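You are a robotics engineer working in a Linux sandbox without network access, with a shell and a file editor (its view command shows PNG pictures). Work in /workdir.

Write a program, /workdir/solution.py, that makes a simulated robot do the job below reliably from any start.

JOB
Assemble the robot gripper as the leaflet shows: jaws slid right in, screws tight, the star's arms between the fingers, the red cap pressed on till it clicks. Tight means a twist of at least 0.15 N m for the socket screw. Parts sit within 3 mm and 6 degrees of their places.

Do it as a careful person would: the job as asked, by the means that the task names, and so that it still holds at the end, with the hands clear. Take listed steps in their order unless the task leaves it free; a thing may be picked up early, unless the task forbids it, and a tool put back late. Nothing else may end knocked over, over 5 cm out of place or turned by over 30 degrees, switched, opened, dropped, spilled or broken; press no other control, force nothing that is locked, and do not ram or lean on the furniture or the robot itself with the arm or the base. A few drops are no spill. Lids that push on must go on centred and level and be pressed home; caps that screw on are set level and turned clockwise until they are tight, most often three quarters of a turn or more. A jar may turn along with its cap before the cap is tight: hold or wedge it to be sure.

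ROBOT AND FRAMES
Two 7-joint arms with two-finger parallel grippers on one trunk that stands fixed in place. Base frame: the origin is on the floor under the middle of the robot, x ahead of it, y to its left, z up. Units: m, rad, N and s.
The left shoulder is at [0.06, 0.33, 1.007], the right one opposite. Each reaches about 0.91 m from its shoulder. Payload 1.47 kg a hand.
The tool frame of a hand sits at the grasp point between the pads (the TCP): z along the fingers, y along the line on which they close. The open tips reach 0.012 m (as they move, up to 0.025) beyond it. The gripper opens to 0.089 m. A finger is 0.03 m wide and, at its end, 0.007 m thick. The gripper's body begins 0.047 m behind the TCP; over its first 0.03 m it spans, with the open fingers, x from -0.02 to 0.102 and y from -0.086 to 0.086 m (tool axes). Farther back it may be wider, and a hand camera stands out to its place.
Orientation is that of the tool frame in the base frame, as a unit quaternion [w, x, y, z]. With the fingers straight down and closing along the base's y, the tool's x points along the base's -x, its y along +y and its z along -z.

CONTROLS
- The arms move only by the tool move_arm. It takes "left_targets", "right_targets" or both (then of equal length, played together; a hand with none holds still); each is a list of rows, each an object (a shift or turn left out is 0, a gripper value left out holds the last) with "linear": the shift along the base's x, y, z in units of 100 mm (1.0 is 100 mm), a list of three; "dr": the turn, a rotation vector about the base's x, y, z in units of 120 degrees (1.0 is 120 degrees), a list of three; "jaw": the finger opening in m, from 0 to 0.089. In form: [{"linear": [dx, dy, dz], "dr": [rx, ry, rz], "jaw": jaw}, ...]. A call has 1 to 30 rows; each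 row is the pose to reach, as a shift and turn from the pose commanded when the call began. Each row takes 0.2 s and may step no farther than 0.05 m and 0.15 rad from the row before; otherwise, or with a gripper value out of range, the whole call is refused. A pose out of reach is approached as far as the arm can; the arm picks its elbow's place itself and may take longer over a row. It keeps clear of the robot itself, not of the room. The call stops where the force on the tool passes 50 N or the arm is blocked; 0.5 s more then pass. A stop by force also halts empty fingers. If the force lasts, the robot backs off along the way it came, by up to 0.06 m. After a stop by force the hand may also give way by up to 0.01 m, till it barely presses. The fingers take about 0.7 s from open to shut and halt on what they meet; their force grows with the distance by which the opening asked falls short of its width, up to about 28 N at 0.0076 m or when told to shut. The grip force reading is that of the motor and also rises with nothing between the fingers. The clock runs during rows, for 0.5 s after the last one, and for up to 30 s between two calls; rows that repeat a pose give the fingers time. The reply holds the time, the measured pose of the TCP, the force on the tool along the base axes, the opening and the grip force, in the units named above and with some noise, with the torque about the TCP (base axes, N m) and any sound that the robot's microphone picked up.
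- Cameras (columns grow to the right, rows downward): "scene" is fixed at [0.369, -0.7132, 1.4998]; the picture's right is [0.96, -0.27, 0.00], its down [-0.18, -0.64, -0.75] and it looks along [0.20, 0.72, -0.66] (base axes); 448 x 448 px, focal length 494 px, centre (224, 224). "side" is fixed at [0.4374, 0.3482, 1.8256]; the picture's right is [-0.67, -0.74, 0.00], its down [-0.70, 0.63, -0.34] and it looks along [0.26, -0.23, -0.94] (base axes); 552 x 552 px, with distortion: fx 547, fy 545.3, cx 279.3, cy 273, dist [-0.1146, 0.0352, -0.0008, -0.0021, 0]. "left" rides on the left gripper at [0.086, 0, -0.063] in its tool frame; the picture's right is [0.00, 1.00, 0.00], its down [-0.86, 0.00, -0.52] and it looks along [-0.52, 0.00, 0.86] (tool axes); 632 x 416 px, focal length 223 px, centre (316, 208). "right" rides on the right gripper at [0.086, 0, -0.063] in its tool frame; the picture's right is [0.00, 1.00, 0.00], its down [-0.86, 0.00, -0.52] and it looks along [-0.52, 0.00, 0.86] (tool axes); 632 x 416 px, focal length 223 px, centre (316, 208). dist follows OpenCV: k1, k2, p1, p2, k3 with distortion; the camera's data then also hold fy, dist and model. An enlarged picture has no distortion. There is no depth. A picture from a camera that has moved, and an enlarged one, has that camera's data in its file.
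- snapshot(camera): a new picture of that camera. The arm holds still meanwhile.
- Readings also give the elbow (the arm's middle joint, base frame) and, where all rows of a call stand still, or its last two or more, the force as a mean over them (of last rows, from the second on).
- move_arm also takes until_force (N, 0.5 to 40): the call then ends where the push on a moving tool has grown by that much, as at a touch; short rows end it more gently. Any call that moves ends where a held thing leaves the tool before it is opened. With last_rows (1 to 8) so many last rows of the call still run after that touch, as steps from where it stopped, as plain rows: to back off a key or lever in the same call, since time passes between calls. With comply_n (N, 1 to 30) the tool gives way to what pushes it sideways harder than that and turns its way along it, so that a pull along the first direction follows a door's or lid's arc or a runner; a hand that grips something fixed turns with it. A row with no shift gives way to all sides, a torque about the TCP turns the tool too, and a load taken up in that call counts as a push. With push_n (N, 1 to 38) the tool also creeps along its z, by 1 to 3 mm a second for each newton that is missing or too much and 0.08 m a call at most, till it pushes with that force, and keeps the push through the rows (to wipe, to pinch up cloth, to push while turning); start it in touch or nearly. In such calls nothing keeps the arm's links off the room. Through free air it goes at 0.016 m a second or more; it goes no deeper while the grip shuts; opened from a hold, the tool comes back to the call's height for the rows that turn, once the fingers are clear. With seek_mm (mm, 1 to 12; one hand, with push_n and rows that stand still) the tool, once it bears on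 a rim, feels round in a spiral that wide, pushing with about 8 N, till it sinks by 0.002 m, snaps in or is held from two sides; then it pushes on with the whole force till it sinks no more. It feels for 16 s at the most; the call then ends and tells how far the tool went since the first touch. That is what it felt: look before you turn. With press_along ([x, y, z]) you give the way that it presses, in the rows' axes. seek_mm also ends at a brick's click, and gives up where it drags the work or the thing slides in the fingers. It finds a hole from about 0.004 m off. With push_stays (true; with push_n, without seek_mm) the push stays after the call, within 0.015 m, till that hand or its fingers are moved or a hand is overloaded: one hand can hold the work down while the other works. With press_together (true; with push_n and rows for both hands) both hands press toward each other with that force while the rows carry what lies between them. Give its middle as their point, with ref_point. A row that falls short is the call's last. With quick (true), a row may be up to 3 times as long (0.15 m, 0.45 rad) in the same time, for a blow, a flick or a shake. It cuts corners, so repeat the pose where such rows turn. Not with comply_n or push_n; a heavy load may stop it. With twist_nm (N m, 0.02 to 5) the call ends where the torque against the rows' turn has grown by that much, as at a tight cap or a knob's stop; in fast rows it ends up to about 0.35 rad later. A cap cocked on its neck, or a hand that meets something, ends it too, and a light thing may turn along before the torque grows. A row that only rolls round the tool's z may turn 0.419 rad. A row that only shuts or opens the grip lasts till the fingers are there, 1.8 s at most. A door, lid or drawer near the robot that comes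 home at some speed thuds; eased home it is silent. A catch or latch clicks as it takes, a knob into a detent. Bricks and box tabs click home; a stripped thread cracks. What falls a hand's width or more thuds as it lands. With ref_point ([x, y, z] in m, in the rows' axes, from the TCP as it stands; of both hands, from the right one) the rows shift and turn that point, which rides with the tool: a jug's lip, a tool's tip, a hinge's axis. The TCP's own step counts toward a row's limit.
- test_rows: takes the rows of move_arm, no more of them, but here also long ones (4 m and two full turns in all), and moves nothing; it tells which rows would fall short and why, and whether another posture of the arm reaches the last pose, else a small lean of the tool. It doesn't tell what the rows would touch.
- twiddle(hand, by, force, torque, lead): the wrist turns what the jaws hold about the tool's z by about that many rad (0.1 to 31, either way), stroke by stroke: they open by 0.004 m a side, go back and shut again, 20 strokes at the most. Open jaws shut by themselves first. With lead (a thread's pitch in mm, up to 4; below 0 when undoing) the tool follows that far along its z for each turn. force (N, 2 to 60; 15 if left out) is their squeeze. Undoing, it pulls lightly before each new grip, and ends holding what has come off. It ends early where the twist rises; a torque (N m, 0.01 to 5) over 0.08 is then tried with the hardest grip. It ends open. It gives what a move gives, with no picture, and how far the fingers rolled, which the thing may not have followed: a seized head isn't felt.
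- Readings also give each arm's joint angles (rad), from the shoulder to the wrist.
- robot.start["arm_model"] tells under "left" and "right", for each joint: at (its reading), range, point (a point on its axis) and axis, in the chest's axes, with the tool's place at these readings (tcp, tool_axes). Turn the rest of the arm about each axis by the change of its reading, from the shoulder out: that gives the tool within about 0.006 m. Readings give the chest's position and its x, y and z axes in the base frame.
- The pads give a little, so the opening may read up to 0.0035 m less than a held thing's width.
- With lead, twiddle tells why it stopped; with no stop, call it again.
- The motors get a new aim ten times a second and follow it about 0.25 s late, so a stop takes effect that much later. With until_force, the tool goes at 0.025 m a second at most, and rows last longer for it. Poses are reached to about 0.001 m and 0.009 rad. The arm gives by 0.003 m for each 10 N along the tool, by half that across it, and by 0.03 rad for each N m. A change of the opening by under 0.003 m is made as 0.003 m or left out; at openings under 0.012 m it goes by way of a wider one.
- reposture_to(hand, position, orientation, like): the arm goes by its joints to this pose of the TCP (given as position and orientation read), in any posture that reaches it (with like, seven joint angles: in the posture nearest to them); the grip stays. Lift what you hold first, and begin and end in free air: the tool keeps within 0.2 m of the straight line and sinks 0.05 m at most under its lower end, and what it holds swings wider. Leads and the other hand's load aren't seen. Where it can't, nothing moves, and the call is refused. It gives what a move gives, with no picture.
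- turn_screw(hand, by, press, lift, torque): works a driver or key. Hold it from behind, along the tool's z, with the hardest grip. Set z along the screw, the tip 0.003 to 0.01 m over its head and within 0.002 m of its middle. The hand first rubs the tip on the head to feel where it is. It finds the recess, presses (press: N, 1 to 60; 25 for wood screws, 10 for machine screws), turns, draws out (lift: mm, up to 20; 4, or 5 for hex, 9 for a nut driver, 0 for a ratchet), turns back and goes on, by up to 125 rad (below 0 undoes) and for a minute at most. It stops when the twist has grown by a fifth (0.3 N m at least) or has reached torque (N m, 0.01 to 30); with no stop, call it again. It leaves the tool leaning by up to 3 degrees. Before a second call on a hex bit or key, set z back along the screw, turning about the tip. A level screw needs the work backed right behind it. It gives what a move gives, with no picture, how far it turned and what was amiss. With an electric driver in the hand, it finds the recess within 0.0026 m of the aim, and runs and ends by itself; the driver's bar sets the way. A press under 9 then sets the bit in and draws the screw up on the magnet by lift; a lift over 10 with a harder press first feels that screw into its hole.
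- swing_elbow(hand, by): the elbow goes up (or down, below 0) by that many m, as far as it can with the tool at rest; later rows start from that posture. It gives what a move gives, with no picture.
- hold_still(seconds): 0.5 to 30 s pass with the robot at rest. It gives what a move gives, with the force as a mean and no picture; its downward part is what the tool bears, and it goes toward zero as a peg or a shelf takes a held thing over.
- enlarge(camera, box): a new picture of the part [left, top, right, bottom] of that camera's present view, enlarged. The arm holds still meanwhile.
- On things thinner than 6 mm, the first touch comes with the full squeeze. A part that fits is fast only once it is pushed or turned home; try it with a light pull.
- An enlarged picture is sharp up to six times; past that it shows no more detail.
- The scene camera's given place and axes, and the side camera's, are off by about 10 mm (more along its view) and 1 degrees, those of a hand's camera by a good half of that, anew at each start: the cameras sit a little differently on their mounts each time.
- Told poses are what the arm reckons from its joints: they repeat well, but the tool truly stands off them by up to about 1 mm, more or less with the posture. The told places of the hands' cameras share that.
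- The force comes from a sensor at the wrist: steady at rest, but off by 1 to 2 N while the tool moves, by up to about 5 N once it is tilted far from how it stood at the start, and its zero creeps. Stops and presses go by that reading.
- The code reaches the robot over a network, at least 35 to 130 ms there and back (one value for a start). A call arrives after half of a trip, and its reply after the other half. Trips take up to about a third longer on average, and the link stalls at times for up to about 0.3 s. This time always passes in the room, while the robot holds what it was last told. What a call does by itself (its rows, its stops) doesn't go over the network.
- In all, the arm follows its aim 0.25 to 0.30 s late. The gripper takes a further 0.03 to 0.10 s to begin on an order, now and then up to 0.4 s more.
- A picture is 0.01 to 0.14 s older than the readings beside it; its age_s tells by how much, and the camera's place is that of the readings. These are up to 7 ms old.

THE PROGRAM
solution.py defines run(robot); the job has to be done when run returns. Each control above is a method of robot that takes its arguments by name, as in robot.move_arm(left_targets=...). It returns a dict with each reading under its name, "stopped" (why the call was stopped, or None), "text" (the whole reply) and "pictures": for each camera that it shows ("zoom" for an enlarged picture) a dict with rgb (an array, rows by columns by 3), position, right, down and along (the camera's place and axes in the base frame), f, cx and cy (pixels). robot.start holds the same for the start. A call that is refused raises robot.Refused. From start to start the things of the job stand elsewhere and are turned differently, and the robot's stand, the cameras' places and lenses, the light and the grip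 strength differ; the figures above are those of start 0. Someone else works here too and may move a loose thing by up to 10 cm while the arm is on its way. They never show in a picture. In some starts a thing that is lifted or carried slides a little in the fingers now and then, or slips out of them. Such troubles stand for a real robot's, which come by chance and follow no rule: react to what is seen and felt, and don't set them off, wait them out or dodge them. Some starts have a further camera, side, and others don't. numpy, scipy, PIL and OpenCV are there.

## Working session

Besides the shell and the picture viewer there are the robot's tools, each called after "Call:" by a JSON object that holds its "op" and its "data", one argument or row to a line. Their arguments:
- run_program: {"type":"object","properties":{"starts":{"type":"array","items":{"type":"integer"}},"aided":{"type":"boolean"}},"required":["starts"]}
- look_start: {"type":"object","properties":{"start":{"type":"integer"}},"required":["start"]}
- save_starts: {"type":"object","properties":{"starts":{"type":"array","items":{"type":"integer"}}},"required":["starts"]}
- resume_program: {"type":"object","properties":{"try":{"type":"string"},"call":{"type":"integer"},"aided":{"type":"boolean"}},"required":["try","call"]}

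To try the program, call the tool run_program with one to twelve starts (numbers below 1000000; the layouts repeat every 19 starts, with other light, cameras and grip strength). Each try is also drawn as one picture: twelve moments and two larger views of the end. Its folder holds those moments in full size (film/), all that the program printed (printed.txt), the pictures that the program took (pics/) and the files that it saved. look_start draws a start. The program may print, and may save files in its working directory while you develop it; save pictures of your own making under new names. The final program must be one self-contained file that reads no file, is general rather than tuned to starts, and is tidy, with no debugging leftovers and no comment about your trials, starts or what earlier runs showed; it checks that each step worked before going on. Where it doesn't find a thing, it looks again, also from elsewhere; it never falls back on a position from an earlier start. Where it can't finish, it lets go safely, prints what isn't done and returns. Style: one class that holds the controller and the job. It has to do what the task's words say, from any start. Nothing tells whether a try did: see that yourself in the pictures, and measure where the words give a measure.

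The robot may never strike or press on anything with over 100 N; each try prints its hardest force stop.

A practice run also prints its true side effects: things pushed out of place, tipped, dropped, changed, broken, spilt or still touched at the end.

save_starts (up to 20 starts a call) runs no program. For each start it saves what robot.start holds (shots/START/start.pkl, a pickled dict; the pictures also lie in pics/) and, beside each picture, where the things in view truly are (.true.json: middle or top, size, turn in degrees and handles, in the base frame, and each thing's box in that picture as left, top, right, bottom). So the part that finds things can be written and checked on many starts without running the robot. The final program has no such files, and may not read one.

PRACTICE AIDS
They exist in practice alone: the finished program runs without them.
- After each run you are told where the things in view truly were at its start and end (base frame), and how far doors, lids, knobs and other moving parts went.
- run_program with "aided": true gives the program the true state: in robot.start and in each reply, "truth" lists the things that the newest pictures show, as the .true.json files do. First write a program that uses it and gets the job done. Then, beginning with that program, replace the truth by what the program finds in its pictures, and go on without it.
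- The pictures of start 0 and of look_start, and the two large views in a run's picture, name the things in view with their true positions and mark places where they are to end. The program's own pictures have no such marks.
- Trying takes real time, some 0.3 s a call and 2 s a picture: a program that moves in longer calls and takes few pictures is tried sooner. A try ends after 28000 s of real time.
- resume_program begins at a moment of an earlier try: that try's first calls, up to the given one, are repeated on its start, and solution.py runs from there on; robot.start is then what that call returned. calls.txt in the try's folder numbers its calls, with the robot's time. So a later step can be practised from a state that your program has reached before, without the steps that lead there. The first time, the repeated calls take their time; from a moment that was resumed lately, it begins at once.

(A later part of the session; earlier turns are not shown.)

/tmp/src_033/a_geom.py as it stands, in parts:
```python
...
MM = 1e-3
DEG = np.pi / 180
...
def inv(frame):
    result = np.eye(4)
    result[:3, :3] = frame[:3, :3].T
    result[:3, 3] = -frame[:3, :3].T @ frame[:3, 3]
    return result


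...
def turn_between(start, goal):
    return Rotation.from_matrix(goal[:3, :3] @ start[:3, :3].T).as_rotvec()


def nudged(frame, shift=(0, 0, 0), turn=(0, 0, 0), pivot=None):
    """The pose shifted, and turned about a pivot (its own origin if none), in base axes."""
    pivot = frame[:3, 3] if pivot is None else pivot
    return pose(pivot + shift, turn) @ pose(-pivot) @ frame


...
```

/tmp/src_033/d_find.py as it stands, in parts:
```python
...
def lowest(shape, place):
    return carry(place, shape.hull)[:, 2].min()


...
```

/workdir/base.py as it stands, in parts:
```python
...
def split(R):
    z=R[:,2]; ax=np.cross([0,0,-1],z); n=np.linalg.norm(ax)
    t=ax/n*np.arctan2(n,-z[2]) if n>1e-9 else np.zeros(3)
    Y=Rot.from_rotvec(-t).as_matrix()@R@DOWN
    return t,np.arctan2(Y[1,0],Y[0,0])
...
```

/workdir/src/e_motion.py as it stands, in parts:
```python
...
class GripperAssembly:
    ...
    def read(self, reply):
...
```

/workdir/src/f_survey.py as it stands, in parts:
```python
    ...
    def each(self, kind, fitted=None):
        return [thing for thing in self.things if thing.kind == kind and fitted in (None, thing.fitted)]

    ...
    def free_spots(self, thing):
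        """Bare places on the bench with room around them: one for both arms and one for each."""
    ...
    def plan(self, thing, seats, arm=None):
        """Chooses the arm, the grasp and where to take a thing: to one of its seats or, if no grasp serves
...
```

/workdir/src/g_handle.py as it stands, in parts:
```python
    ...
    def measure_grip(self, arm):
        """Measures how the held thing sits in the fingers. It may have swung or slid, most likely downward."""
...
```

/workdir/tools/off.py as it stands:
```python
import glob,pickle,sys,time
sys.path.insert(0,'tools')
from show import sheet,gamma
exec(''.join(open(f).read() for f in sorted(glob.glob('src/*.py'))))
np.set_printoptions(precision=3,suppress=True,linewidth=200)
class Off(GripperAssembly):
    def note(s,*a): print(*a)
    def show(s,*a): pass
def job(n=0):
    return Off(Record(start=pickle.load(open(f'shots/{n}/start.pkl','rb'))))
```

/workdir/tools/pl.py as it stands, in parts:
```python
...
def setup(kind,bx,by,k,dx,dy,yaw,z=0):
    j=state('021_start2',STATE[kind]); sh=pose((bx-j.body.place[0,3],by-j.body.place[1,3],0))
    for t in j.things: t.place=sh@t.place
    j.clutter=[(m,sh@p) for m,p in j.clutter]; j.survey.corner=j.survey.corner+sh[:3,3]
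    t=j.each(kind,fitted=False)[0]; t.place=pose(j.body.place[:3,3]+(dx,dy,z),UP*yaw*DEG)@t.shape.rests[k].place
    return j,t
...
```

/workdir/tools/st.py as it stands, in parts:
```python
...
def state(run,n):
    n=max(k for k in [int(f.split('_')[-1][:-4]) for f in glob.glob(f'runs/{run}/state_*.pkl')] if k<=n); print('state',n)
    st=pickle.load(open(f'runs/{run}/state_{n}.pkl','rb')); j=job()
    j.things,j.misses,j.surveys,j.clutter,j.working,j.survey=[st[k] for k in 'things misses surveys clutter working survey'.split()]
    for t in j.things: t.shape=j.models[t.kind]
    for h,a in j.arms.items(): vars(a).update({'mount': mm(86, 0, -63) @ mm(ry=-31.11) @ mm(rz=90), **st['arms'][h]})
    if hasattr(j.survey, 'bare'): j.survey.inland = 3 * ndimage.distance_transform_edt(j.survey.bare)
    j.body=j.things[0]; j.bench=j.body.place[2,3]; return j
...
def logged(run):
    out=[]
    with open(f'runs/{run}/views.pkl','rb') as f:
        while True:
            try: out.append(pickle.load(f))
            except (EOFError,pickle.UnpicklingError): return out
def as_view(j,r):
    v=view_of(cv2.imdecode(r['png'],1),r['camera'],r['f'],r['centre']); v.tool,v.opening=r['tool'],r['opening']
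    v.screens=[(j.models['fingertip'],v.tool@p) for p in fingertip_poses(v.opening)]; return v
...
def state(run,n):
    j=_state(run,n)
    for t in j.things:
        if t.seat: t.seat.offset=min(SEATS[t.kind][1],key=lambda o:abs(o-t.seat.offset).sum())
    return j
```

```bash
cd /workdir && cat > tools/chain.py <<'E'
exec(open('tools/pl.py').read().split("if __name__")[0])
import multiprocessing as mp
Off.note=lambda s,*a:None
GR={}
def one(a):
    kind,bx,by,k,seat,yaw=a
    j,t=setup(kind,bx,by,k,-0.03,-0.14,yaw); j.grasps=GR
    if kind in('dowel','screw','finger','jaw'):
        for o in j.each(kind):
            if o is not t and o.seat: o.seat=None
        seats=j.seats(kind); others=[o for o in j.each(kind) if o is not t]
        for o,s in zip(others,[s for i,s in enumerate(seats) if i!=seat]): o.seat,o.fitted,o.place=s,True,s.host.place@s.offset
    t.place[:2,3]=0; t.place[:2,3]=j.free_spots(t)[2][:2]
    out=[]; t0=time.time()
    for n in range(6):
        try: p=j.plan(t,j.seats(kind))
        except RuntimeError: out.append('NONE'); break
        b=p.end@p.grasp.tool; s=p.start@p.grasp.tool
        out.append('%s%.1f(%.0f>%.0f z%.0f)'%(p.arm.name[0],p.cost,np.arccos(-s[2,2])/DEG,np.arccos(-b[2,2])/DEG,(lowest(t.shape,p.end)-j.bench)/MM))
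        if p.final: out.append('OK'); break
        t.place=p.end
    print(a,*out,'%.0fs'%(time.time()-t0),flush=True)
if __name__=='__main__':
    with mp.Pool(2) as P: P.map(one,eval(sys.argv[1]),1)
E
cat > /tmp/t3.py <<'E'
exec(open('tools/st.py').read())
Off.apart=lambda s,axes,a,b: np.r_[(b - a)[:3, 3] @ axes[:3, :3] / MM, turn_between(a, b) @ axes[:3, :3] / DEG].round(1)
for run,n in (('033_start4',309),('033_start7',345),('033_start0',318),('033_start13',302),('033_start18',423),('029_start13',348),('029_start8',275),('030_start5',542),('030_start5',270),('030_start7',343)):
    j=state(run,n); r=[r for r in logged(run) if r['n']==n][0]; v=as_view(j,r)
    l=[l for l in open(f'runs/{run}/out.txt') if f'#{n} ' in l and ' grip ' in l][0]; d=np.array(re.search(r'\[(.*)\]',l)[1].split(),float)
    arm=j.arms['left']; arm.tool=r['tool']; arm.opening=r['opening']; R=arm.tool[:3,:3]
    exp=nudged(r['place'],-R@d[:3]*MM,-R@d[3:]*DEG)
    for t,(k,p,f) in zip(j.things,r['things']): t.place=p
    arm.held=j.each(r['kind'][0],fitted=False)[0]; arm.grip=inv(arm.tool)@exp; j.look_at=lambda *a:v
    print(run,r['kind'],l.strip()); j.measure_grip(arm)
E
python3 /tmp/t3.py 2>&1 | grep -v ^state | sed 's/  */ /g' | cut -c1-130
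python3 tools/chain.py "[('dowel',x,y,1,s,40) for x,y in ((.46,0),(.56,0),(.56,-.15),(.71,.05)) for s in range(3)]" 2>&1 | grep -v ^state | cut -c1-200
```

```text
033_start4 ['screw'] 786s #309 grip [-11.6 0.1 11.4 -0.0 -0.3 -0.0] 0.39 0.52 0.0115
 grip [ 2.6 -0.3 1.3 -0. 7.1 -0.1] 0.3883387870507824 0.6517136705697779 0.0115
033_start7 ['screw'] 898s #345 grip [-3.1 -0.2 2.6 -0.0 -0.7 0.2] 0.58 0.68 0.0133
 grip [-0.5 -0. -0.3 -0. -2. 0. ] 0.5737891541169216 0.5737891541169216 0.0133
033_start0 ['finger'] 771s #318 grip [9.2 -0.1 -0.3 0.2 19.6 -0.1] 0.19 0.55 0.0241
 grip [ 7.6 -0.1 -3.3 0.2 6.4 -0.1] 0.18921452454740892 0.5383218648362637 0.0241
033_start13 ['finger'] 776s #302 grip [4.0 0.2 -2.2 -0.1 22.2 0.1] 0.34 0.63 0.0241
 grip [-0.5 0.2 11. -0.1 -2.2 0. ] 0.3447770714806534 0.4720960726467682 0.0241
033_start18 ['finger'] 1308s #423 grip [-8.1 0.0 12.3 -0.3 -3.0 -0.0] 0.28 0.65 0.0239
 grip [-5.9 -0. 8.2 -0. -4.4 0.1] 0.2787517073117912 0.7407873165738937 0.0239
029_start13 ['screw'] 892s #348 grip [-4.0 -0.2 4.8 0.1 -0.1 0.1] 0.55 0.69 0.0116
 grip [-0.2 -0.3 -0.1 0.1 -2. 0.1] 0.5532097882276058 0.5532097882276058 0.0116
029_start8 ['finger'] 684s #275 grip [1.7 -0.1 5.7 0.0 3.2 -0.0] 0.39 0.68 0.0240
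 grip [ 2. -0.1 5.2 0. 2.7 -0. ] 0.39487053563578284 0.6718873656731571 0.024
030_start5 ['screw'] 1465s #542 grip [6.6 -0.0 4.4 0.1 39.5 -0.0] 0.58 0.84 0.0130
 grip [ 7.6 -0. 3.3 0.1 39.5 -0. ] 0.5765404632752925 0.8380161784997671 0.013
030_start5 ['piston'] 728s #270 grip [-10.5 -0.7 15.6 0.2 -18.4 -0.2] 0.17 0.62 0.0137
 grip [-10.2 -0.7 15.1 0.2 -18.7 -0.2] 0.19406027350859534 0.5899175702129296 0.0137
030_start7 ['screw'] 922s #343 grip [-3.5 -0.9 1.7 0.0 -1.2 0.5] 0.57 0.66 0.0118
 grip [-1.6 -0.8 -0.5 0.4 -2.6 0.3] 0.5750838495935302 0.5750838495935302 0.0118
('dowel', 0.46, 0, 1, 0, 40) r8.3(45>45 z22) r2.5(7>7 z85) OK 36s
('dowel', 0.46, 0, 1, 1, 40) r8.2(45>45 z22) r2.4(7>7 z85) OK 37s
('dowel', 0.56, 0, 1, 0, 40) r7.8(45>45 z22) l2.2(0>0 z85) OK 33s
('dowel', 0.46, 0, 1, 2, 40) r8.2(45>45 z22) r2.6(7>7 z85) OK 35s
('dowel', 0.56, 0, 1, 1, 40) r7.8(45>45 z22) l2.2(0>0 z85) OK 33s
('dowel', 0.56, 0, 1, 2, 40) r7.9(45>45 z22) l2.3(0>0 z85) OK 33s
('dowel', 0.56, -0.15, 1, 1, 40) r8.5(45>45 z22) r2.4(7>7 z85) OK 30s
('dowel', 0.56, -0.15, 1, 0, 40) r8.5(45>45 z22) r2.4(7>7 z85) OK 31s
('dowel', 0.71, 0.05, 1, 0, 40) r7.8(45>45 z22) l2.2(0>0 z85) OK 26s
('dowel', 0.56, -0.15, 1, 2, 40) r8.5(45>45 z22) r2.4(7>7 z85) OK 28s
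('dowel', 0.71, 0.05, 1, 1, 40) r8.6(45>45 z22) l3.0(15>15 z85) OK 16s
('dowel', 0.71, 0.05, 1, 2, 40) r8.0(45>45 z22) l2.4(7>7 z85) OK 19s
```

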